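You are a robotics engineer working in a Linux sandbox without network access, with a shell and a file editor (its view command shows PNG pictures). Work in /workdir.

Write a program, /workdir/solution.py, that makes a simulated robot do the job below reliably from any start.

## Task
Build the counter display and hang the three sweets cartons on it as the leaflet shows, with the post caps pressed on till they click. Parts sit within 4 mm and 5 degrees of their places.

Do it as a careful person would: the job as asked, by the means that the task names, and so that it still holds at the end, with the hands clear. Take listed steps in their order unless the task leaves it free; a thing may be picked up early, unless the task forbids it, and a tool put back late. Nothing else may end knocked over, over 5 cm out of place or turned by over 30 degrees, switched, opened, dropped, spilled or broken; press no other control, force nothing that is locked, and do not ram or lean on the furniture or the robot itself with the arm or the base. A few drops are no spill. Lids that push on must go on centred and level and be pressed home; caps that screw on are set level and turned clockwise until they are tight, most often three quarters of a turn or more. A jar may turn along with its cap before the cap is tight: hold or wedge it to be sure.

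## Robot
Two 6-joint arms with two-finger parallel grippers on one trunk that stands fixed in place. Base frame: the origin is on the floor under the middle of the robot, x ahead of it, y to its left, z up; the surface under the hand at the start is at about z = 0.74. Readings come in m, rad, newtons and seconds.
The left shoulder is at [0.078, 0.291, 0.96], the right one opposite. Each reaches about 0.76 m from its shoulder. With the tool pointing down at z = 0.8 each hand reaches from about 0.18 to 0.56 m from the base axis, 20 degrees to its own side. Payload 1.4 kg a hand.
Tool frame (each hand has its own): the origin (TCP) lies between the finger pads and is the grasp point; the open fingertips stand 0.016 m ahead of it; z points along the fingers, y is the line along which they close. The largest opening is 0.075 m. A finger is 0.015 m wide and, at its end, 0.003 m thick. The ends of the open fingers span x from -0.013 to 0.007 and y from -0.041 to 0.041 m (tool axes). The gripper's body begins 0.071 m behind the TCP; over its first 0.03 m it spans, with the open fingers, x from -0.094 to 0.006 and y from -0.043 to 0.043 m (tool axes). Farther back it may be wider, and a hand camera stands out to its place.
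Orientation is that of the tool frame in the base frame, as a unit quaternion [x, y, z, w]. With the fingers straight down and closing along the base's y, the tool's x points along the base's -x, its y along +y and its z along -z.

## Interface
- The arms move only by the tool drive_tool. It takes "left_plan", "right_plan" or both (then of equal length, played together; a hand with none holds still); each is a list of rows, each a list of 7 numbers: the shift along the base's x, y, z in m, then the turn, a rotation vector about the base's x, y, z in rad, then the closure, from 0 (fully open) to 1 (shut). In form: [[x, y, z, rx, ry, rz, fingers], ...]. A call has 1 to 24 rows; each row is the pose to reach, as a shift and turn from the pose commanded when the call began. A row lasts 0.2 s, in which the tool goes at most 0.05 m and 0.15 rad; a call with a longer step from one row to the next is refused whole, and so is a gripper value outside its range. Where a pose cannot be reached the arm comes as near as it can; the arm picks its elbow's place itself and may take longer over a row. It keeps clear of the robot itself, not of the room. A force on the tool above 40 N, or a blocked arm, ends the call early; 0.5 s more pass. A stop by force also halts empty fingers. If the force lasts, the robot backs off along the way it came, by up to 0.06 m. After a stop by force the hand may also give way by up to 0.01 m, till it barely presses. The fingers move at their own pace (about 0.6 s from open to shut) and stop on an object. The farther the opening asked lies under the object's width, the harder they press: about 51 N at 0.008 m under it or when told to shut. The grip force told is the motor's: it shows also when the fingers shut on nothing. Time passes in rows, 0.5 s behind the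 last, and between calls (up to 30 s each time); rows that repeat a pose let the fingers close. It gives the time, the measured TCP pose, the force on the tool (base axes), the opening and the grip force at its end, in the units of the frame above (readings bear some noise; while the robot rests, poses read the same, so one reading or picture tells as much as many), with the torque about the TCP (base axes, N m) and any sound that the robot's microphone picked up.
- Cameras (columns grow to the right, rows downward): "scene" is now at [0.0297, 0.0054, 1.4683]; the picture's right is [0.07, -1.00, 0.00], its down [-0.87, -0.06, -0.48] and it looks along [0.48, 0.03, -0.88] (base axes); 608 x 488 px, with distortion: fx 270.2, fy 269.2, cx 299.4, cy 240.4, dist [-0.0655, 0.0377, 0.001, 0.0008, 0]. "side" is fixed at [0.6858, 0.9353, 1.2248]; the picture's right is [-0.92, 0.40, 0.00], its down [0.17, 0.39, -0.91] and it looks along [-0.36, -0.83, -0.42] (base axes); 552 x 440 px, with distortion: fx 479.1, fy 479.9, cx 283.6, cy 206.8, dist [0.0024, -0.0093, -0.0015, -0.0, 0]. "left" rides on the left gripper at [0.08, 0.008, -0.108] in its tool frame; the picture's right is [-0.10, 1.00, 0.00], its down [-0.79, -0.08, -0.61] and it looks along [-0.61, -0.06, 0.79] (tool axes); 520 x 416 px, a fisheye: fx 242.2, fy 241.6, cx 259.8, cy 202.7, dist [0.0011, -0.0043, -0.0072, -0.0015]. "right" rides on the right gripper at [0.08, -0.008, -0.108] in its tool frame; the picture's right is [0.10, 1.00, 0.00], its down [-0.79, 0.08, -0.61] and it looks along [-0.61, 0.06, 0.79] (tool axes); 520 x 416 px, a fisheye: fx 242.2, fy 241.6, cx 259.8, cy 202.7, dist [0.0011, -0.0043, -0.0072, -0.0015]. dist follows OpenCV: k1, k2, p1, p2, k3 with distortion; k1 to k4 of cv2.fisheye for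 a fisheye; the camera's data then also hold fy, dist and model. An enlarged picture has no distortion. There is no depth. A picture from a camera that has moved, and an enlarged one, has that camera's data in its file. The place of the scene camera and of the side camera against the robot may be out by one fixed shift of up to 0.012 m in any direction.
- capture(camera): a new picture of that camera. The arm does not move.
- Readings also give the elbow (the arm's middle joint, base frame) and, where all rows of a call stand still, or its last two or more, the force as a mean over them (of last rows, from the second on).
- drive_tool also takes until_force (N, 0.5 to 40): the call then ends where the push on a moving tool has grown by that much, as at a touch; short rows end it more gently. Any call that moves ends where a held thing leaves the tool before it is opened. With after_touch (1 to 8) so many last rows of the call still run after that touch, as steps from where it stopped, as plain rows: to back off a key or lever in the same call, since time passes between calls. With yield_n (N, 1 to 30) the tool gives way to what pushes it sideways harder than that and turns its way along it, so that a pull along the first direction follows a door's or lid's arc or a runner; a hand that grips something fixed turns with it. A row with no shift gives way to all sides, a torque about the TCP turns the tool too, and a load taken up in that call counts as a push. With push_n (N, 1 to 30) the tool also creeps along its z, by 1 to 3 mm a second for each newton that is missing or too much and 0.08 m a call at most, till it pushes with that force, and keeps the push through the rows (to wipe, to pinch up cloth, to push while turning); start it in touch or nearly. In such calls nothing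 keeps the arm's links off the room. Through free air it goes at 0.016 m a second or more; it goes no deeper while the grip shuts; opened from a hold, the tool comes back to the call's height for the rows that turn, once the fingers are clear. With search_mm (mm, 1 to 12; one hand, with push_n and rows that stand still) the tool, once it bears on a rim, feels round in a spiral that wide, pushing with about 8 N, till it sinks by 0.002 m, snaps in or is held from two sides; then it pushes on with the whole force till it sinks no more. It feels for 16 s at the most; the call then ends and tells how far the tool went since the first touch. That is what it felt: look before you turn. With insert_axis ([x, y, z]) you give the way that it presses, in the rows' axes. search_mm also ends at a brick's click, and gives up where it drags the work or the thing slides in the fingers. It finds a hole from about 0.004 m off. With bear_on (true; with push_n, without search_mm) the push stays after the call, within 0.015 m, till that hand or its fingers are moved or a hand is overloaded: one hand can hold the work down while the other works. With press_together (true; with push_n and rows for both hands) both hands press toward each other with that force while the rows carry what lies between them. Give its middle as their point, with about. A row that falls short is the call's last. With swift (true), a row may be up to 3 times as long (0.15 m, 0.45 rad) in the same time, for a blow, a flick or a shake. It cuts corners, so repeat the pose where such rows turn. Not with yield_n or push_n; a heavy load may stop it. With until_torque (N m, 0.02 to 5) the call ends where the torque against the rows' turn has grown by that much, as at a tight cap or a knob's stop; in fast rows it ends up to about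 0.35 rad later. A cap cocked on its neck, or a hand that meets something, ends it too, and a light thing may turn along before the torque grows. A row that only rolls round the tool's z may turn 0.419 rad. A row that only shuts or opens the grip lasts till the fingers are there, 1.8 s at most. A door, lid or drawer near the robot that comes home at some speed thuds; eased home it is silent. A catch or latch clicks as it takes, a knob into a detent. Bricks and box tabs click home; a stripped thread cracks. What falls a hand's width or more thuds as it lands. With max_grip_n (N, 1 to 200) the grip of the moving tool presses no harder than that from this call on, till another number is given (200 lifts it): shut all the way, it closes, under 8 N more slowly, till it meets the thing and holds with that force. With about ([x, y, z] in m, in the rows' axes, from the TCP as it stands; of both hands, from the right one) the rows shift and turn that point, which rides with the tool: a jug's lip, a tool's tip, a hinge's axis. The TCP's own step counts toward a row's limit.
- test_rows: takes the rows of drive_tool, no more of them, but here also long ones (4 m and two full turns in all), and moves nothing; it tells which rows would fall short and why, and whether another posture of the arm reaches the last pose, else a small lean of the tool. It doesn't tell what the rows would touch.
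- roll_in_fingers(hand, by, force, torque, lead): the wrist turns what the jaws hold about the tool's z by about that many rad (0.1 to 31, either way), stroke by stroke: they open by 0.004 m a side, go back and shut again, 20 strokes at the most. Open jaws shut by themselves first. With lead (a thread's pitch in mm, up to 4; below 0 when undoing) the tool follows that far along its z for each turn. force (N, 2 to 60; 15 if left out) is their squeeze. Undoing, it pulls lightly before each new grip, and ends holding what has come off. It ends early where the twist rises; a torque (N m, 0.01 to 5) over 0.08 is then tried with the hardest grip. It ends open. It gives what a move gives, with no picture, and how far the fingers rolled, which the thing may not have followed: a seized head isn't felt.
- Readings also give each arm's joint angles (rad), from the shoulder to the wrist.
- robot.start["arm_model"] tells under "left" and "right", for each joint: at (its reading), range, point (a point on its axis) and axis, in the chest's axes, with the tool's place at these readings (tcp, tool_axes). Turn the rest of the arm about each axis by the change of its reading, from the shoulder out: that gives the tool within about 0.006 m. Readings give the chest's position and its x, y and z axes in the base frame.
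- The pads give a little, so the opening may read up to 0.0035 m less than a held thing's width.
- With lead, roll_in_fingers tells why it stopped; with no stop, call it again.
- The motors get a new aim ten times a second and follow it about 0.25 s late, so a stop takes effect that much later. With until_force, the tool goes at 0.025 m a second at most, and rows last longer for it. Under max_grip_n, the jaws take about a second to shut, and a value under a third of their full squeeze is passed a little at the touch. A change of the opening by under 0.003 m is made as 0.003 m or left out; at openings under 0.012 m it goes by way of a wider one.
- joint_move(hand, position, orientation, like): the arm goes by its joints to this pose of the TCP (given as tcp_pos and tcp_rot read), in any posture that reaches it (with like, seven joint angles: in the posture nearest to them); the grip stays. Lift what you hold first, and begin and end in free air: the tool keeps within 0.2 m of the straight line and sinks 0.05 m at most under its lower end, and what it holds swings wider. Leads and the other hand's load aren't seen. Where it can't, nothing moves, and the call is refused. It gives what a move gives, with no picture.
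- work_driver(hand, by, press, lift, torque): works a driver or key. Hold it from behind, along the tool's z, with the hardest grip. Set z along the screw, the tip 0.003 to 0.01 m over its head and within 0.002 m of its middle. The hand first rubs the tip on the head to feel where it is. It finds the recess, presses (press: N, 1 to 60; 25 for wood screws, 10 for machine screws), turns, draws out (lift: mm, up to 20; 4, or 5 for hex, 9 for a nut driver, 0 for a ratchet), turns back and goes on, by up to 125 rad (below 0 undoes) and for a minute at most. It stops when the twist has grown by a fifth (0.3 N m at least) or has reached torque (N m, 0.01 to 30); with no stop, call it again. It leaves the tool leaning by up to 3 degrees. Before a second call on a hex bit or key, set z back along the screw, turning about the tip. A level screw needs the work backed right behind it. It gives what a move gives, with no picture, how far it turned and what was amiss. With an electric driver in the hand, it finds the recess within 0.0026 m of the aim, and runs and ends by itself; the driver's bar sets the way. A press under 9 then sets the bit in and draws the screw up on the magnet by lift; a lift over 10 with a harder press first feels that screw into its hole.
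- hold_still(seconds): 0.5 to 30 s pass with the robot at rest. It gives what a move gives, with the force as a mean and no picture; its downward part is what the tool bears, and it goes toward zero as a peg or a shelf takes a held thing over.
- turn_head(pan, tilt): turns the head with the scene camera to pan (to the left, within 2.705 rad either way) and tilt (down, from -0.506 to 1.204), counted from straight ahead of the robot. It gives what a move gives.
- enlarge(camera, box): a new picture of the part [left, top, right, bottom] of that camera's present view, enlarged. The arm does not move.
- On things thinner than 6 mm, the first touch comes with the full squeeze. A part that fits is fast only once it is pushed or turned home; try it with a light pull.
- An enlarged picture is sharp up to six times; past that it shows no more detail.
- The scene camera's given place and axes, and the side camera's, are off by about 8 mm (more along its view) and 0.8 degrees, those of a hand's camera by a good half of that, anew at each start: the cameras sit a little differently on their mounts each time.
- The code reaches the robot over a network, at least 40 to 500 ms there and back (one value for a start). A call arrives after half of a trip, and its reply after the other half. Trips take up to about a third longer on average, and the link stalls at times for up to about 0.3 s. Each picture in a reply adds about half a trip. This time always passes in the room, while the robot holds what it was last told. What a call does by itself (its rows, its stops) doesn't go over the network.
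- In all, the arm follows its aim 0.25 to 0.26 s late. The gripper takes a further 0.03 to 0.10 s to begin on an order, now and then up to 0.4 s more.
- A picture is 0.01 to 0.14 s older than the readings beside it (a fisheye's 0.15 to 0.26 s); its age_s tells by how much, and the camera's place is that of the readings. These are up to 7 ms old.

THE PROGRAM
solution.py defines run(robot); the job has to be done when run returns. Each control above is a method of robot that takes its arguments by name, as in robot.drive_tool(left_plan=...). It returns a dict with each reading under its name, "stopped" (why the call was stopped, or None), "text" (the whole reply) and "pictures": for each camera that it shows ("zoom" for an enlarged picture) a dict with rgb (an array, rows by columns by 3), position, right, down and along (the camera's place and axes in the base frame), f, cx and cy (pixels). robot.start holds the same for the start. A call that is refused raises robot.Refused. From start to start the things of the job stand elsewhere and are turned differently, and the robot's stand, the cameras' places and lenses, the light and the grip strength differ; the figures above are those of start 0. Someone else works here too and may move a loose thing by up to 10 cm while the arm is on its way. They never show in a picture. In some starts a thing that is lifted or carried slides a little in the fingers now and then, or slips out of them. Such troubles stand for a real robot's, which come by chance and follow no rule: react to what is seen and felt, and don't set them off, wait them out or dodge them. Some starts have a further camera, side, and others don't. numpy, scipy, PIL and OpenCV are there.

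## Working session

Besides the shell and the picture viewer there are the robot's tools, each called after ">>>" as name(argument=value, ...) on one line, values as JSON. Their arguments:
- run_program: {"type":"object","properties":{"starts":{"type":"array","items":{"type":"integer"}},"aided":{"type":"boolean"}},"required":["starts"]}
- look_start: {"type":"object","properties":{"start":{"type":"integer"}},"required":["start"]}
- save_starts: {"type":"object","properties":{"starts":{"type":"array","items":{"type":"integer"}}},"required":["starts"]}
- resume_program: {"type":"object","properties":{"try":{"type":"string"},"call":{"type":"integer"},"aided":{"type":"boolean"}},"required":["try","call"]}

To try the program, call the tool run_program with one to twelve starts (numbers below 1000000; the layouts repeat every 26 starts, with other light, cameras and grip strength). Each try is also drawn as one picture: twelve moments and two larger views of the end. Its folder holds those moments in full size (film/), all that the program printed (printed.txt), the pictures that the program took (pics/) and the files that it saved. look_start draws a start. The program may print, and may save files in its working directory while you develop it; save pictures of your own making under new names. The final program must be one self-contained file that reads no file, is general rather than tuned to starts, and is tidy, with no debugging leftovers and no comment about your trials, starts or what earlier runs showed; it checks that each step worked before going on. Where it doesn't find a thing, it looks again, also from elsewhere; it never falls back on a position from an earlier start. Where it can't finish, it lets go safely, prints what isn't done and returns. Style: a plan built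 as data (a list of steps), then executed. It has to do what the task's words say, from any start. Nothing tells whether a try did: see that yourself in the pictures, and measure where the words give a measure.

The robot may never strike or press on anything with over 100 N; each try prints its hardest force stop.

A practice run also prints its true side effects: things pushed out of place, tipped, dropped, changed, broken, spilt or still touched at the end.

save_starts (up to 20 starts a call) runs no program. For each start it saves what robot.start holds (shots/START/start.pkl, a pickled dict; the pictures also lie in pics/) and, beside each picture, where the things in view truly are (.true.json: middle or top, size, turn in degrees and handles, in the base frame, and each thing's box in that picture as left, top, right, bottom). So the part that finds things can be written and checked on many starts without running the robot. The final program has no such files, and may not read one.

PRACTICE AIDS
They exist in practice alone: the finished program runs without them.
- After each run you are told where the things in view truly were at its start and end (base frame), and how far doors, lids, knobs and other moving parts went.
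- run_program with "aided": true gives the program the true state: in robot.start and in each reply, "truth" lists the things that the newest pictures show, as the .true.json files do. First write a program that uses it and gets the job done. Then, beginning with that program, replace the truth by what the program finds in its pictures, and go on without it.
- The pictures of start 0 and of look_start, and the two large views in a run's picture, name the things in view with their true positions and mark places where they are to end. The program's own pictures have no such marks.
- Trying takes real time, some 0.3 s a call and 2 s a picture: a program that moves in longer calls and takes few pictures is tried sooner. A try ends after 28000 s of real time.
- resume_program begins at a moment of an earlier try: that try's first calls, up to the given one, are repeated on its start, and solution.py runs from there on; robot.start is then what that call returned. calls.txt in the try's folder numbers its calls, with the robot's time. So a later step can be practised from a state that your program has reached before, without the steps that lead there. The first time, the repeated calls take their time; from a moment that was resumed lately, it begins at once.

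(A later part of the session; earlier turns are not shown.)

```bash
cd /workdir; cat src/a_geometry.py src/b_shapes.py
```

```text
"""Builds the counter display of the leaflet and hangs the three sweets cartons on it.

All planning is done in the kit frame: origin under the middle of the stand's foot, on the mat,
x away from the robot, z up. Parts are measured in mm and kept in m.
"""
import copy
import itertools
from dataclasses import dataclass, field, replace

import cv2
import numpy as np
from scipy.linalg import block_diag
from scipy.sparse.csgraph import dijkstra
from scipy.spatial import ConvexHull
from scipy.spatial.transform import Rotation

# ---------------------------------------------------------------- geometry

X, Y, Z = np.eye(3)
MM = 0.001
DEG = np.pi / 180
HANDS = ("left", "right")
norm = np.linalg.norm


def unit(v):
    return np.asarray(v, float) / norm(v, axis=-1, keepdims=True)


def rot(axis, angle):
    """Turn about a unit axis; an array of angles gives an array of matrices."""
    K = np.array([[0, -axis[2], axis[1]], [axis[2], 0, -axis[0]], [-axis[1], axis[0], 0]], float)
    a = np.asarray(angle, float)[..., None, None]
    return np.eye(3) + np.sin(a) * K + (1 - np.cos(a)) * (K @ K)


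def pose(p=(0, 0, 0), R=np.eye(3)):
    p = np.asarray(p, float)
    T = np.zeros(np.broadcast_shapes(p.shape[:-1], R.shape[:-2]) + (4, 4))
    T[..., :3, :3], T[..., :3, 3], T[..., 3, 3] = R, p, 1
    return T


def at(x=0, y=0, z=0, R=np.eye(3)):
    return pose(np.array([x, y, z]) * MM, R)


def turn(axis, degrees):
    return pose(R=rot(axis, np.asarray(degrees) * DEG))


def inv(T):
    R = np.swapaxes(T[..., :3, :3], -1, -2)
    return pose(-(R @ T[..., :3, 3:])[..., 0], R)


def apply(T, P):
    P = np.asarray(P, float)
    shift = T[..., :3, 3] if P.ndim == 1 else T[..., None, :3, 3]
    return P @ np.swapaxes(T[..., :3, :3], -1, -2) + shift


def twist(d):
    return pose(d[..., :3], Rotation.from_rotvec(d[..., 3:]).as_matrix())


def untwist(T):
    return np.concatenate([T[..., :3, 3], Rotation.from_matrix(T[..., :3, :3]).as_rotvec()], -1)


def step_between(A, B):
    """Shift and turn from pose A to pose B, in the outer frame's axes."""
    return untwist(pose(B[..., :3, 3] - A[..., :3, 3], B[..., :3, :3] @ np.swapaxes(A[..., :3, :3], -1, -2)))


def straight(A, B, shift=0.02, angle=0.12):
    """Poses on the straight way from A to B, with B but without A."""
    d = step_between(A, B)
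    n = int(max(norm(d[:3]) / shift, norm(d[3:]) / angle)) + 1
    D = twist(d * np.arange(1, n + 1)[:, None] / n)
    return pose(A[:3, 3] + D[:, :3, 3], D[:, :3, :3] @ A[:3, :3])


# ---------------------------------------------------------------- arms

DOWN = np.diag([-1.0, 1, -1])
JOINT_LOW = np.array([-2.583, -1.5359, 0.035, -1.5359, 0.035, -2.0595])
JOINT_HIGH = np.array([3.019, 2.0595, 3.054, 1.5359, 3.1067, 2.0595])
UPPER, FOREARM, WRIST = 0.264, np.array([0.245, 0, 0.06]), 0.074
FORE_ANGLE = np.arctan2(FOREARM[2], FOREARM[0])
WRIST_TO_TCP = np.array([0.044, 0, 0.1663])
PARKED = np.array([-1.1, -0.05, 1.55, 1.35, np.pi / 2, 0])


def links(side, q):
    """Frames of the six links in the shoulder's frame; the last is the tool's. side: 1 left, -1 right."""
    q = np.moveaxis(q, -1, 0)
    steps = (pose(R=rot(Z, -side * q[0])),
             pose([0.02, 0, 0], rot(Y, q[1])),
             pose([0, 0, UPPER], rot(Y, q[2] - np.pi / 2)),
             pose(FOREARM, rot(Y, q[3] - np.pi / 2)),
             pose([0, 0, -WRIST], rot(X, side * (q[4] - np.pi / 2))),
             pose(R=rot(Z, side * q[5]) @ DOWN) @ pose(WRIST_TO_TCP))
    return list(itertools.accumulate(steps, np.matmul))


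def joints_for(side, T):
    """Joint angles for tool poses in the shoulder's frame. Out of reach, the elbow is left straight."""
    R = T[..., :3, :3]
    W = T[..., :3, 3] - R @ WRIST_TO_TCP
    azimuth = np.arctan2(W[..., 1], W[..., 0])
    R = rot(Z, -azimuth) @ R
    pitch, yaw = np.arctan2(R[..., 0, 2], -R[..., 2, 2]), np.arcsin(np.clip(R[..., 1, 2], -1, 1))
    out = np.hypot(W[..., 0], W[..., 1]) - 0.02 - WRIST * np.sin(pitch)
    up = W[..., 2] + WRIST * np.cos(pitch)
    far = np.hypot(out, up)
    shoulder = np.arctan2(out, up) - np.arccos(np.clip((UPPER**2 + far**2 - FOREARM @ FOREARM) / (2 * UPPER * far), -1, 1))
    lean = FORE_ANGLE - np.arctan2(up - UPPER * np.cos(shoulder), out - UPPER * np.sin(shoulder))
    M = rot(X, -yaw) @ rot(Y, pitch) @ R @ DOWN
    return np.stack([-side * azimuth, shoulder, lean - shoulder + np.pi / 2, np.pi / 2 - pitch - lean,
                     np.pi / 2 + side * yaw, side * np.arctan2(M[..., 1, 0], M[..., 0, 0])], -1)


def gravity_load(side, q):
    """Torque of the arm's own weight about each joint."""
    F = links(side, q)
    masses = ((1, 1.2, [0, 0, 0.13]), (2, 1.0, [0.12, 0, 0.05]), (3, 0.45, [0.01, 0, -0.06]),
              (4, 0.4, [0, 0, -0.035]), (5, 0.6, [-0.04, 0, -0.085]))
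    axes = (-side * Z, F[1][:3, 1], F[2][:3, 1], F[3][:3, 1], side * F[4][:3, 0], side * F[4][:3, 2])
    load = np.zeros(6)
    for link, mass, centre in masses:
        for j in range(link + 1):
            r = apply(F[link], centre) - F[min(j, 4)][:3, 3]
            load[j] += 9.81 * mass * (r[0] * axes[j][1] - r[1] * axes[j][0])
    return load
from a_geometry import *  # DEV


# ---------------------------------------------------------------- shapes

FACES, GROUP = 12, 16
FAR = 0.04


class Shape:
    """Edges to look for, convex solids that hide and obstruct, and surface points that must stay clear."""

    def __init__(self, *pieces, spacing=10, pad=0):
        edges = [e for edges, _ in pieces for e in edges]
        self.edges = np.array([e[:2] for e in edges], float).reshape(-1, 2, 3) * MM
        self.radii = np.array([e[2] if len(e) > 2 else 0 for e in edges]) * MM
        hulls = [ConvexHull(np.array(v, float) * MM) for _, solids in pieces for v in solids]
        self.planes = np.array([self._planes(h) for h in hulls]).reshape(-1, FACES, 4)
        self.corners = np.vstack([h.points for h in hulls] or [self.edges.reshape(-1, 3)])
        self.hulls = [h.points for h in hulls]
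        self.centre = (self.corners.min(0) + self.corners.max(0)) / 2
        self.radius = norm(self.corners - self.centre, axis=1).max()
        self.pad = pad * MM
        if hulls:
            self.points = np.array(self._groups(np.vstack([self._skin(h, spacing * MM) for h in hulls])))
            self.middles = self.points.mean(1)
            self.spreads = norm(self.points - self.middles[:, None], axis=2).max(1)

    def bare(self):
        """The same shape with no edges to look for."""
        other = copy.copy(self)
        other.edges, other.radii = self.edges[:0], self.radii[:0]
        return other

    @staticmethod
    def _planes(hull):
        bounds = np.vstack([np.c_[np.eye(3), -hull.max_bound], np.c_[-np.eye(3), hull.min_bound]])
        planes = np.unique(hull.equations.round(6) + 0.0, axis=0)
        extra = [b for b in bounds if (planes[:, :3] @ b[:3]).max() < 0.999]
        return np.resize(np.vstack([planes, *extra]), (FACES, 4))

    @staticmethod
    def _skin(hull, spacing):
        found = []
        for a, b, c in hull.points[hull.simplices]:
            for u in np.linspace(0, 1, int(max(norm(b - a), norm(c - a)) / spacing * 2) + 2):
                found.append(np.linspace(a + u * (b - a), a + u * (c - a), int(u * norm(c - b) / spacing * 2) + 2))
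        found = np.vstack(found)
        depth = np.sort(found @ Shape._planes(hull)[:, :3].T + Shape._planes(hull)[:, 3], axis=1)
        found = found[np.argsort(-(depth > -1e-6).sum(1), kind="stable")]
        return np.vstack([hull.points, found[np.unique((found / spacing).round(), axis=0, return_index=True)[1]]])

    @staticmethod
    def _groups(points):
        if len(points) <= GROUP:
            return [np.resize(points, (GROUP, 3))]
        points = points[np.argsort(points[:, np.ptp(points, axis=0).argmax()])]
        half = GROUP * max(1, round(len(points) / GROUP / 2))
        return Shape._groups(points[:half]) + Shape._groups(points[half:])


def loop(P):
    return [(P[i - 1], P[i]) for i in range(len(P))]


def prism(A, B):
    return loop(A) + loop(B) + list(zip(A, B)), [list(A) + list(B)]


def rect(x, y, z):
    return [(x[0], y[0], z), (x[1], y[0], z), (x[1], y[1], z), (x[0], y[1], z)]


def box(x, y, z):
    return prism(rect(x, y, z[0]), rect(x, y, z[1]))


def plate(x, outline):
    return prism(*[[(face, y, z) for y, z in outline] for face in x])


def rounded(edges, radius):
    """The outlines of rods along these edges, which lie to either side as seen from the camera."""
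    return [(a, b, s * radius) for a, b in edges for s in (1, -1)]


def span(half, middle=0):
    return middle - half, middle + half


def lines(piece):
    return piece[0], []


def solid(piece):
    return [], piece[1]


def planes_of(bodies):
    """The solids of (shape, pose) pairs as planes in the outer frame."""
    return np.concatenate([np.zeros((0, FACES, 4))] + [shape.planes @ inv(T) for shape, T in bodies])


def gap(shape, T, planes):
    """For each of the poses T, how far the shape stays from the solids; at most FAR."""
    out = np.full(len(T), FAR)
    if not len(planes) or not len(T):
        return out
    flat = np.swapaxes(planes, 0, 1).reshape(-1, 4).T

    def distances(P):
        return (P @ flat[:3] + flat[3]).reshape(len(P), FACES, -1).max(1)

    i, s = np.nonzero(distances(apply(T, shape.centre)) < FAR + shape.radius + shape.pad)
    local = np.swapaxes(planes[s] @ T[i], 1, 2)
    k, g = np.nonzero((shape.middles @ local[:, :3] + local[:, 3:]).max(2) < FAR / 2 + shape.spreads + shape.pad)
    np.minimum.at(out, i[k], (shape.points[g] @ local[k, :3] + local[k, 3:]).max(2).min(1) - shape.pad)
    return out


# ---------------------------------------------------------------- the robot's shape

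OPEN = 0.075


def finger(s, z, x, thick, **kw):
    return Shape(solid(prism(*[rect((x[i], 7), (0, s * thick[i]), z[i]) for i in (0, 1)])), **kw)


FINGERS = {s: [finger(s, (16, -15), (-5, -34), (3, 10), spacing=3.5),
               finger(s, (-15, -62), (-34, -100), (10, 29), spacing=9, pad=0.5)] for s in (1, -1)}
PALM = Shape(solid(box((-94, 7), span(43), (-85, -62))), solid(box((-90, -12), span(31), (-190, -85))),
             solid(box((-15, 75), span(14), (-131, -117))), solid(box((71, 105), span(23), (-140, -104))), spacing=12, pad=3)
LIMBS = [Shape(solid(box(*size)), spacing=28, pad=8) for size in (
    (span(45, 10), span(48), (-110, 40)), (span(42), span(46), (-40, 305)),
    ((-10, 250), span(38), (18, 98)), ((-35, 100), span(38), (-108, 38)))]


def hand_bodies(T, width):
    """The hand's shapes with their poses, for tool poses T and openings."""
    shift = np.asarray(width)[..., None] * Y / 2
    return [(PALM, T)] + [(shape, T @ pose(s * shift)) for s in (1, -1) for shape in FINGERS[s]]


TRUNK = Shape(solid(box((-80, 138), span(455), (795, 848))), solid(box((-65, 15), span(40), (848, 1400))),
              solid(box((-70, 70), span(70), (1400, 1520))))


# ---------------------------------------------------------------- the kit

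TABLE_Z, MAT_Z = -9, 749
POST_X, POST_Y, POST_TOP = 25, 120, 260
NOTCHES = (70, 0, -70)
HOLDERS = ((95, -230), (95, -320))
RACK_Y, RACKS = 315, {"sign": -120, "plain": -30, "notched": 60}
RAIL_Y, RAIL_TOP = (-220, -290, -360), 50
MAT_X, MAT_Y = (-210, 150), span(450)

TABLE_X, TABLE_Y = (-255, 470), (-570, 560)
MAT = Shape(box(MAT_X, MAT_Y, (TABLE_Z + 0.5, 0)), spacing=1000)
STANDS = Shape(*[box(span(21.5, x), span(23.5, y), (0, 30)) for x, y in HOLDERS],
               *[box((x + s * 4, x + s * 11.7), span(70, RACK_Y), (0, 17.5)) for x in RACKS.values() for s in (-1, 1)],
               box(span(3), span(95, RAIL_Y[1]), (0, RAIL_TOP)), spacing=1000)
FOOT = Shape(box(span(64.7), span(149.8), (2.3, 9.8)),
             *[box(span(13.8, POST_X), span(15.8, s * POST_Y), (9.8, 45)) for s in (-1, 1)], spacing=1000)
TABLE = Shape(solid(box((-250, 600), (-600, 1500), (-60, TABLE_Z))), spacing=2000)
ROOM = Shape(solid(prism(rect((165, 420), (40, 520), TABLE_Z), rect((260, 420), (40, 520), 270))),
             solid(box((170, 500), (480, 1200), (TABLE_Z, 150))), solid(box((-40, 170), (540, 1200), (TABLE_Z, 10))),
             solid(box((480, 600), span(1500), (-100, 1500))), spacing=2000)


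def slots():
    return [(loop([(x, -2.5, z - 5.5), (x, 2.5, z - 5.5), (x, 2.5, z + 5.5), (x, -2.5, z + 5.5)]), [])
            for x in (-10.1, 10.1) for z in 45 + 20 * np.arange(9)]


def notched_board():
    top = [(-114, 85)]
    for y in sorted(NOTCHES):
        top += [(y - 12.5, 85), (y - 10.5, 81), (y - 10.5, 77), (y + 10.5, 77), (y + 10.5, 81), (y + 12.5, 85)]
    top.append((114, 85))
    teeth = [solid(plate(span(3), t)) for t in ([(-114, 77)] + top[:4], top[4:10], top[10:16], top[16:] + [(114, 77)])]
    return Shape(lines(plate(span(3), [(-114, 0)] + top + [(114, 0)])), solid(box(span(3), span(114), (0, 77))), *teeth)


def carton():
    tab = [(-26, 65), (-26, 89), (-19, 96), (19, 96), (26, 89), (26, 65)]
    hole = [(-12, 71), (-12, 80), (0, 88), (12, 80), (12, 71)]
    frame = ([(-26, 65), (-26, 71), (26, 71), (26, 65)], [(-26, 88), (-26, 89), (-19, 96), (19, 96), (26, 89), (26, 88)],
             *[[(s * 26, 71), (s * 26, 88), (s * 12, 88), (s * 12, 71)] for s in (1, -1)])
    return Shape(box(span(17), span(26), (0, 50)), prism(rect(span(17), span(26), 50), rect(span(1.5), span(26), 65.5)),
                 lines(plate(span(1.5), tab)), lines(plate(span(1.5), hole)), *[solid(plate(span(1.5), f)) for f in frame])


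def hook():
    def rod(a, b):
        ring = [2 * np.array([0, np.cos(t), np.sin(t)]) for t in np.arange(4) * np.pi / 2]
        return rounded([(a, b)], 2), [[end + r for end in (a, b) for r in ring]]

    root, knee, tip = np.array([[-6.7, 0, -30], [-52.8, 0, -30], [-59.4, 0, -24.8]])
    return Shape(box((-6.7, -3.7), span(10), (-40, 0)), box(span(6.7), span(10), (0, 4)), box((3.7, 6.7), span(10), (-17, 0)),
                 rod(root, knee), rod(knee, tip), spacing=5)


def cap():
    crown = rounded(loop(rect(span(10.2), span(12.2), 13)), 2)
    mouth = loop(rect(span(10.3), span(12.3), 0))
    return Shape(box(span(12.35), span(14.35), (0, 8)), (crown + mouth, []), solid(box(span(12.5), span(14.5), (8, 13.2))),
                 solid(prism(rect(span(12.5), span(14.5), 13.2), rect(span(10.6), span(12.6), 15.2))), spacing=6)


SHAPES = {
    "foot": FOOT,
    "post": Shape(box((-10, -3.4), span(12), (0, 250)), box((3.4, 10), span(12), (0, 250)),
                  solid(box(span(4), span(5), (0, 250))), *slots()),
    "plain": Shape(box(span(3), span(114), (0, 70))),
    "notched": notched_board(),
    "sign": Shape(box(span(3), span(114), (0, 50))),
    "hook": hook(),
    "cap": cap(),
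    "carton": carton(),
}
```

```bash
cd /workdir; cat src/c_planning.py
```

```text
from b_shapes import *  # DEV


# ---------------------------------------------------------------- grasps

@dataclass
class Grasps:
    """Ways to hold a part, as parallel arrays."""
    tool: np.ndarray    # the tool's pose in the part's frame
    width: np.ndarray
    force: np.ndarray
    cost: np.ndarray
    hand: np.ndarray    # index into HANDS

    def __getitem__(self, i):
        return Grasps(*(a[i] for a in vars(self).values()))

    def __len__(self):
        return len(self.cost)

    def plus(self, cost):
        """Those that have a finite further cost, with that added."""
        return replace(self, cost=self.cost + cost)[np.isfinite(self.cost + cost)]


def pinches(point, axis, width, force, cost=0.0, depth=8, step=15, tilt=0):
    """Grasps that close along axis with the pads' middle at point, from all sides and either way round."""
    first = np.roll(axis, 1)
    frames = [rot(axis, a * DEG) @ np.array([np.cross(s * axis, first), s * axis, first]).T
              for a in range(0, 360, step) for s in (1, -1)]
    return [(at(*point) @ turn(Y, tilt) @ pose(R=R) @ at(-1, 0, -depth), width * MM, force, cost) for R in frames]


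def panel_pinches(height):
    rows = [p for y in (0, 30, -30, 60, -60) for p in pinches((0, y, height - 14), X, 6, 50, abs(y) / 100)]
    if height < 75:
        for y, tilt in itertools.product((0, 30, -30), (0, 7, -7, 14, -14)):
            width = height * np.cos(tilt * DEG) + 6 * abs(np.sin(tilt * DEG))
            rows += [p for p in pinches((0, y, height / 2), Z, width, 25, abs(y) / 60 + abs(tilt) / 20, depth=2, tilt=tilt)
                     if abs(p[0][1, 2]) < 0.55]
    else:
        for y, lean, half in itertools.product((35, -35), range(-90, 91, 10), (0, 180)):
            R = rot(Z, half * DEG) @ rot(Y, -lean * DEG) @ DOWN
            edge = ((-3 if half else 3, y, 77.8), (-7, 0, -13)) if lean > 0 else ((0, y, 77.8), (5 if lean else -1, 0, -16))
            rows.append((at(*edge[0], R=R) @ at(*edge[1]), 49 * MM, 50, abs(lean - 80) / 60))
    return rows


PINCHES = {
    "post": lambda: [p for z in range(25, 230, 20) for axis, width in ((Y, 24), (X, 20))
                     for p in pinches((0, 0, z), axis, width, 50, abs(z - 125) / 100, depth=5)],
    "plain": lambda: panel_pinches(70),
    "notched": lambda: panel_pinches(85),
    "sign": lambda: panel_pinches(50),
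    "hook": lambda: [p for x in (-22, -29, -36) for p in pinches((x, 0, -30.5), Y, 4, 50, -(x + 22) / 30, depth=7, step=5)],
    "cap": lambda: [p for z in (7.5, 9.5) for axis, width in ((Y, 29), (X, 25))
                    for p in pinches((0, 0, z), axis, width, 30, depth=10, step=10)],
    "carton": lambda: [p for z in (22, 38) for x in (0, 8, -8) for p in pinches((x, 0, z), Y, 52, 12, abs(x) / 30, depth=6, step=10)]
    + [p for p in pinches((0, 0, 36), X, 34, 12, 0.5, depth=6, step=10)]
    + [p for p in pinches((0, 0, 90), X, 3, 15, 1.0, depth=8) if p[0][2, 2] < -0.7],
}


def hand_gap(T, width, planes):
    return np.min([gap(shape, poses, planes) for shape, poses in hand_bodies(T, width)], axis=0)


def all_grasps(kind):
    tool, width, force, cost = (np.array(a * 2) for a in zip(*PINCHES[kind]()))
    grasps = Grasps(tool, width, force, cost, np.arange(len(cost)) // (len(cost) // 2))
    return grasps[hand_gap(tool, width + 4 * MM, SHAPES[kind].planes) > 0.5 * MM]


def opening(width):
    return np.clip(width + 0.013, 0.016, OPEN)


# ---------------------------------------------------------------- parts and their seats

@dataclass
class Seat:
    """A place where a part stays by itself, with the way out of it as shifts (mm) from there."""
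    name: str
    pose: np.ndarray
    way: tuple
    cost: float = 0.0
    mates: tuple = ()   # the seats of the parts that make this one

    def poses(self):
        return [self.pose] + [at(*shift) @ self.pose for shift in self.way]


@dataclass(eq=False)
class Part:
    name: str
    kind: str
    pose: np.ndarray
    seat: Seat = None
    colour: str = None

    @property
    def shape(self):
        return SHAPES[self.kind]


def up(*heights):
    return tuple((0, 0, z) for z in heights)


HOOK_WAY = ((0, 0, 26), (-12, 0, 32))
PEG_WAY = ((0, 0, 7), (-12, 0, 7), (-22, 0, 12), (-42, 0, 12))
SEAT_LIST = [
    Seat("mat", at(), ()),
    *[Seat(f"holder {i}", at(x, y, 0), up(48)) for i, (x, y) in enumerate(HOLDERS)],
    *[Seat(f"rack {kind}", at(x, RACK_Y, 0), up(35)) for kind, x in RACKS.items()],
    *[Seat(f"rail {i}", at(0, y, RAIL_TOP), HOOK_WAY) for i, y in enumerate(RAIL_Y)],
    *[Seat(f"socket {i}", at(POST_X, s * POST_Y, 10), up(52), mates=("mat",)) for i, s in enumerate((1, -1))],
    *[Seat(f"grooves {kind}", at(POST_X, 0, z), up(POST_TOP + 14 - z), mates=("socket 0", "socket 1"))
      for kind, z in (("plain", 45), ("notched", 115), ("sign", 200))],
    *[Seat(f"notch {i}", at(POST_X, y, 192), HOOK_WAY, mates=("grooves notched",)) for i, y in enumerate(NOTCHES)],
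    *[Seat(f"top {i}", at(POST_X, s * POST_Y, POST_TOP - 8), up(22), mates=(f"socket {i}",)) for i, s in enumerate((1, -1))],
    *[Seat(f"peg {i}", at(POST_X - 37, y, 76), PEG_WAY, mates=(f"notch {i}",)) for i, y in enumerate(NOTCHES)],
]
SEATS = {seat.name: seat for seat in SEAT_LIST}


def resting(T, cost=0.0):
    return Seat("table", T, up(35), cost)


def half_turn(axis, z=0):
    return at(z=z) @ turn(axis, 180) @ at(z=-z)


SAME = {kind: [np.eye(4), half_turn(Z)] for kind in SHAPES}
SAME["hook"] = [np.eye(4)]
SAME["post"] += [half_turn(X, 125), half_turn(Y, 125)]
SET_DOWN = {"cap": [at(), at(z=12.5) @ turn(Y, 90) @ at(z=-7.5), at(z=14.5) @ turn(X, 90) @ at(z=-7.5)],
            "carton": [at(), at(z=17) @ turn(Y, 90) @ at(z=-40)]}
FIXTURES = {"post": ("holder", "socket"), "hook": ("rail", "notch"), "plain": ("rack plain",),
            "notched": ("rack notched",), "sign": ("rack sign",)}


def variants(kind, seat):
    """The seat for each way round that the part may sit in it. A panel may be let go a little above its end."""
    drops = (0, 14, 24) if seat.name.startswith("grooves") else (0,)
    return [replace(seat, pose=at(z=d) @ seat.pose @ same, way=tuple(np.array(seat.way) - d * Z), cost=seat.cost + d / 20)
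            for d in drops for same in SAME[kind]]


# ---------------------------------------------------------------- what an arm can do

class Arm:
    """An arm's true kinematics in the kit frame, as far as the pictures have shown them."""

    def __init__(self, name, kit):
        self.name, self.side = name, 1 if name == "left" else -1
        self.shoulder = pose([0.06, 0.3 * self.side, 0.96])
        self.base = inv(kit) @ self.shoulder
        self.offset = np.zeros(6)

    def solve(self, T):
        return joints_for(self.side, inv(self.base) @ T)

    def frames(self, q):
        return [self.base @ F for F in links(self.side, q)]

    def slack(self, q):
        """How far joint angles stay from their limits and from the straight elbow."""
        read = q - self.offset
        room = np.minimum(read - JOINT_LOW, JOINT_HIGH - read)
        room[..., 2] = np.minimum((np.minimum(q, read)[..., 2] - FORE_ANGLE - 0.1) / 2, 2.6 - read[..., 2])
        return room.min(-1)

    def bodies(self, q, width):
        F = self.frames(q)
        return list(zip(LIMBS, F)) + hand_bodies(F[-1], width)

    def gap(self, q, width, planes, load=None):
        """Clearance at each posture q; load: a held shape and its pose in the tool's frame."""
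        bodies = self.bodies(q, width)[1:]
        if load:
            bodies.append((load[0], bodies[3][1] @ load[1]))
        with_shoulder = np.concatenate([planes, planes_of([(LIMBS[0], self.base)])])
        return np.min([gap(shape, T, with_shoulder if k > 1 else planes) for k, (shape, T) in enumerate(bodies)], axis=0)


# ---------------------------------------------------------------- choosing grasps

@dataclass
class Leg:
    """What to do with a held part: put it into a seat, or hold it out in the air for the other hand's grasp."""
    cost: float
    grasp: Grasps
    seat: Seat
    taker: Grasps = None
    final: bool = False


class World:
    """The arms, the parts and the furniture."""

    def __init__(self, kit):
        self.parts = []
        self.grasps = {kind: all_grasps(kind) for kind in PINCHES}
        self.place(kit)

    def place(self, kit):
        """Sets the kit frame's pose in the robot's base frame."""
        self.kit = kit
        self.arms = [Arm(name, kit) for name in HANDS]
        self.fixed = [(shape, np.eye(4)) for shape in (TABLE, MAT, STANDS, ROOM)] + [(TRUNK, inv(kit))]

    def standing(self, without=()):
        """All bodies but the table and the mat."""
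        return self.bodies(without)[2:]

    def bodies(self, without=()):
        return self.fixed + [(p.shape, p.pose) for p in self.parts if p not in without and p.pose is not None]

    def loose(self):
        return [p for p in self.parts if p.seat and p.seat.name == "table"]

    def in_seat(self, name):
        return next((p for p in self.parts if p.seat and p.seat.name == name), None)

    def mates(self, seat):
        return [part for name in seat.mates if (part := self.in_seat(name))]

    def as_built(self, seat):
        """The seat, moved along with the parts that make it."""
        mates = self.mates(seat)
        if not mates:
            return seat
        ideal, real = (np.vstack([apply(T(p), p.shape.corners) for p in mates]) for T in (lambda p: p.seat.pose, lambda p: p.pose))
        R = Rotation.align_vectors(real - real.mean(0), ideal - ideal.mean(0))[0].as_matrix()
        return replace(seat, pose=pose(real.mean(0) - R @ ideal.mean(0), R) @ seat.pose)

    def planes(self, hand, without=()):
        """What this hand has to keep clear of, with the other arm parked."""
        return planes_of(self.bodies(without) + self.arms[1 - hand].bodies(PARKED, OPEN))

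    def reach(self, part, seat, grasps, without=()):
        """The cost of each grasp at a seat (inf if it cannot be had), and the shift by which the open hand backs off."""
        cost, back = np.full(len(grasps), np.inf), np.zeros((len(grasps), 3))
        stops = seat.poses()
        way = np.concatenate([seat.pose[None]] + [straight(a, b, 0.03) for a, b in zip(stops, stops[1:])])
        others = planes_of((p.shape, p.pose) for p in self.loose() if p is not part and p not in without)
        if gap(part.shape, way[-1:], others).min() < 0:
            return cost, back
        for hand, arm in enumerate(self.arms):
            i = np.flatnonzero(grasps.hand == hand)
            q = arm.solve(way @ grasps.tool[i, None])
            slack = np.where(np.abs(np.diff(q, axis=1)).max((1, 2)) < 0.7, arm.slack(q).min(1), -1)
            i, q, slack = (a[slack > LEAST_SLACK] for a in (i, q, slack))
            if not len(i):
                continue
            planes = self.planes(hand, (part, *without))
            clear = arm.gap(q[:, 0], opening(grasps.width[i]), planes)
            i, q, slack, clear = (a[clear > 0] for a in (i, q, slack, clear))
            if not len(i):
                continue
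            further = arm.gap(q.reshape(-1, 6), np.repeat(grasps.width[i], len(way)), planes).reshape(len(i), -1)
            clear = np.minimum(clear, further.min(1))
            i, slack, clear = (a[clear > 0] for a in (i, slack, clear))
            ease, back[i] = self.back_off(arm, part.shape, seat.pose, grasps[i], planes)
            cost[i] = ease + 0.05 / slack + 3 * MM / (clear + 1.5 * MM)
        return cost, back

    @staticmethod
    def back_off(arm, shape, place, grasps, planes):
        """The best straight way for the open hand away from a part: its cost, and the shift in the tool's frame."""
        cost, back = np.full(len(grasps), np.inf), np.zeros((len(grasps), 3))
        own = planes_of([(shape, place)])
        for k, shift in enumerate(BACK_SHIFTS):
            i = np.flatnonzero(cost > 0.5 + 0.1 * k)
            if not len(i):
                break
            q = arm.solve(place @ grasps.tool[i, None] @ pose(np.array([0, 0.25, 0.5, 1])[:, None] * shift))
            slack = np.where(np.abs(np.diff(q, axis=1)).max((1, 2)) < 0.7, arm.slack(q).min(1), -1)
            i, q = i[slack > LEAST_SLACK], q[slack > LEAST_SLACK, 1:]
            if not len(i):
                continue
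            clear = arm.gap(q.reshape(-1, 6), np.repeat(opening(grasps.width[i]), 3), np.concatenate([planes, own])).reshape(-1, 3)
            new = np.where((clear.min(1) > 0) & (clear[:, 2] > 4 * MM), 0.1 * k + 4 * MM / np.maximum(clear[:, 2], MM), np.inf)
            i, new = i[new < cost[i]], new[new < cost[i]]
            cost[i], back[i] = new, shift
        return cost, back

    def at_seats(self, part, seats, grasps, without):
        """For each grasp the cost at the best of the seats, and that seat's index."""
        costs = np.array([self.reach(part, seat, grasps, without)[0] + seat.cost for seat in seats])
        return costs.min(0), costs.argmin(0)

    def pickups(self, part, without=()):
        grasps = self.grasps[part.kind]
        return grasps.plus(self.reach(part, replace(part.seat, pose=part.pose), grasps, without)[0])

    def route(self, part, starts, goal, without=()):
        """The first leg of the cheapest way to bring a part, held with one of the starts, into the goal seat."""
        if not len(starts):
            return None
        seats = variants(part.kind, goal)
        cost, which = self.at_seats(part, seats, starts, without)
        i = (starts.cost + cost).argmin()
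        best = Leg(starts.cost[i] + cost[i], starts[i], seats[which[i]], final=True)
        if best.cost > starts.cost.min() + REGRASP + 1:
            grasps = self.grasps[part.kind]
            ends = grasps.plus(self.at_seats(part, seats, grasps, without)[0])
            best = min([best, *self.regrasps(part, starts, ends, without, goal)], key=lambda leg: leg.cost)
            if len(ends) and not np.isfinite(best.cost):
                best = min([best, *self.regrasps(part, starts, self.detours(part, ends, without, goal), without, goal)],
                           key=lambda leg: leg.cost)
        return best if np.isfinite(best.cost) else None

    def regrasps(self, part, starts, ends, without, goal):
        """Legs after which the part can be had with one of the ends."""
        if not len(ends):
            return []
        starts, ends = starts[np.argsort(starts.cost)[:60]], ends[np.argsort(ends.cost)[:80]]
        legs = self.set_downs(part, starts, ends, without, self.spare_seats(part, goal))
        if not legs or part.kind not in SET_DOWN:
            legs += self.handovers(part, starts, ends, without)
        return legs

    def detours(self, part, ends, without, goal):
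        """Grasps from which one more regrasp leads to one of the ends."""
        grasps, seats = self.grasps[part.kind], self.spare_seats(part, goal)
        hope = self.hopes(np.array([s.pose for s in seats]).reshape(-1, 4, 4), ends).min(1)
        seats = [seats[i] for i in np.argsort(hope)[:40]]
        seats = [replace(s, cost=s.cost + (ends.cost + self.reach(part, s, ends, without)[0]).min()) for s in seats]
        seats = [s for s in seats if np.isfinite(s.cost)][:12]
        cost = self.at_seats(part, seats, grasps, without)[0] if seats else np.full(len(grasps), np.inf)
        for end in (ends[i] for i in np.argsort(ends.cost)[:6]):
            apart = (grasps.hand != end.hand) & self.apart(end, grasps)
            cost = np.minimum(cost, np.where(apart, end.cost + 3, np.inf))
        return grasps.plus(cost + REGRASP)

    def spare_seats(self, part, goal=None):
        """Free places where the part can be put down for a while."""
        if part.kind in FIXTURES:
            taken = [p.seat.name for p in self.parts if p.seat and p is not part]
            built = any(p.seat and p.seat.name == "grooves notched" for p in self.parts)
            return [v for s in SEAT_LIST if s.name.startswith(FIXTURES[part.kind]) and s.name not in taken
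                    and (built or not s.name.startswith("notch")) for v in variants(part.kind, s)[:2]]
        rng, n = np.random.default_rng(1), 2500
        faces = np.array(SET_DOWN[part.kind])
        face = rng.integers(len(faces), size=n) * (rng.random(n) < 0.6)
        spots = rng.uniform([MAT_X[0] + 40, MAT_Y[0] + 30, 0], [MAT_X[1] - 40, MAT_Y[1] - 30, 0], (n, 3)) * MM
        T = pose(spots, rot(Z, rng.uniform(0, 2 * np.pi, n))) @ faces[face]
        planes = planes_of(self.bodies([part]))
        beside = planes[(planes @ np.array([0, 0, -0.02, 1])).max(1) > 0.021]
        free = gap(part.shape, T, beside) > 0.018
        return [resting(t, 0.5 * (f > 0)) for t, f in zip(T[free], face[free])]

    def hopes(self, places, grasps):
        """A quick lower bound of the cost of each grasp at each of the part's poses."""
        cost = np.full((len(places), len(grasps)), np.inf)
        for hand, arm in enumerate(self.arms):
            T = places[:, None] @ grasps.tool[grasps.hand == hand]
            slack = arm.slack(arm.solve(T))
            above = (T[..., 2, :3] @ PALM.corners.T).min(-1) + T[..., 2, 3] > 0.005
            cost[:, grasps.hand == hand] = np.where(above & (slack > 2 * LEAST_SLACK), 0.1 / np.maximum(slack, 0.01), np.inf)
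        return cost + grasps.cost

    def set_downs(self, part, starts, ends, without, seats):
        places = np.array([s.pose for s in seats]).reshape(-1, 4, 4)
        hope = self.hopes(places, starts).min(1) + self.hopes(places, ends).min(1) + [s.cost for s in seats]
        legs = []
        for k in np.argsort(hope)[:min(np.isfinite(hope).sum(), 80)]:
            before = starts.cost + self.reach(part, seats[k], starts, without)[0]
            if np.isfinite(before.min()):
                after = (ends.cost + self.reach(part, seats[k], ends, without)[0]).min()
                if np.isfinite(after):
                    legs.append(Leg(before.min() + after + seats[k].cost + REGRASP, starts[before.argmin()], seats[k]))
            if len(legs) == 8:
                break
        return legs

    @staticmethod
    def apart(one, others):
        """Which of the other grasps leave the two hands clear of each other."""
        planes = planes_of(hand_bodies(one.tool, opening(one.width)))
        return hand_gap(others.tool, opening(others.width), planes) > 0.008

    def handovers(self, part, starts, ends, without):
        rng, n = np.random.default_rng(2), 1500
        middles = apply(inv(self.kit), rng.uniform([0.25, -0.15, 0.93], [0.42, 0.2, 1.12], (n, 3)))
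        places = pose(middles, Rotation.random(n, rng).as_matrix()) @ pose(-part.shape.centre)
        places = places[gap(part.shape, places, planes_of(self.bodies([part, *without]))) >= 0.03]
        give, take = self.hopes(places, starts), self.hopes(places, ends)
        options = []
        for a in range(len(starts)):
            b = np.flatnonzero(ends.hand != starts.hand[a])
            b = b[self.apart(starts[a], ends[b])]
            if len(b):
                hope = give[:, a] + take[:, b].min(1)
                options += [(hope[p], p, a, b[take[p, b].argmin()]) for p in np.argsort(hope)[:max(3, 40 // len(starts))]]
        legs = []
        for hope, p, a, b in sorted(o for o in options if np.isfinite(o[0]))[:40]:
            cost = hope + sum(self.meeting(part, places[p], *pair, without)[0] for pair in ((starts[a], ends[b]), (ends[b], starts[a])))
            if np.isfinite(cost):
                legs.append(Leg(cost + REGRASP, starts[a], Seat("air", places[p], ()), ends[b]))
            if len(legs) == 4:
                break
        return legs

    def meeting(self, part, place, mine, other, without=()):
        """Cost and back-off shift for one hand of a handover while the other holds the part at place."""
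        arm, second = self.arms[mine.hand], self.arms[other.hand]
        planes = planes_of(self.bodies([part, *without]) + second.bodies(second.solve(place @ other.tool), opening(other.width)))
        clear = arm.gap(arm.solve(place @ mine.tool)[None], opening(mine.width), planes)[0]
        cost, back = self.back_off(arm, part.shape, place, mine[None], planes)
        return cost[0] + (0.008 / clear if clear > 0.006 else np.inf), back[0]

    def path(self, hand, q0, q1, width, planes, load=None):
        """Postures from q0 to q1 between which the arm can move straight; None if there are none."""
        arm, rng = self.arms[hand], np.random.default_rng(3)
        ends = np.array([q0, q1])
        end_gaps, end_slack = arm.gap(ends, width, planes, load), arm.slack(ends).min()

        def free(q):
            allowed = (end_gaps - 0.002 + 0.06 * norm((q[:, None] - ends) * LEVER, axis=2)).min(1)
            return arm.gap(q, width, planes, load) >= np.minimum(allowed, 0.018)

        for count in (0, 150, 500, 1500):
            nodes = q0 + rng.random((count, 1)) * (q1 - q0) + rng.normal(size=(count, 6)) * rng.uniform(0.05, 0.7, (count, 1))
            nodes[::3] += rng.choice([-1, 1], (len(nodes[::3]), 1)) * 0.5 * (q1 - q0) * rng.random((len(nodes[::3]), 1))
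            nodes = nodes[arm.slack(nodes) > min(end_slack, 0.1)]
            nodes = np.vstack([ends, nodes[free(nodes)]])
            length = norm((nodes[:, None] - nodes) * LEVER, axis=2) + 0.08
            checked = set()
            for _ in range(20 + count // 4):
                before = dijkstra(length, indices=0, return_predecessors=True)[1]
                if before[1] < 0:
                    break
                chain = [1]
                while chain[0]:
                    chain.insert(0, before[chain[0]])
                for a, b in zip(chain, chain[1:]):
                    if (a, b) not in checked and not free(np.linspace(nodes[a], nodes[b], int(length[a, b] / 0.012))).all():
                        length[a, b] = length[b, a] = 0
                        break
                    checked.add((a, b))
                else:
                    return nodes[chain]
        return None


REGRASP = 3.0
LEVER = np.array([0.5, 0.5, 0.4, 0.3, 0.25, 0.15])
LEAST_SLACK = 0.03
BACK_SHIFTS = [rot(Y, a * DEG) @ (-Z * d * MM) for a, d in ((0, 45), (35, 45), (-35, 45), (0, 75), (70, 45), (0, 30), (-70, 45))]
```

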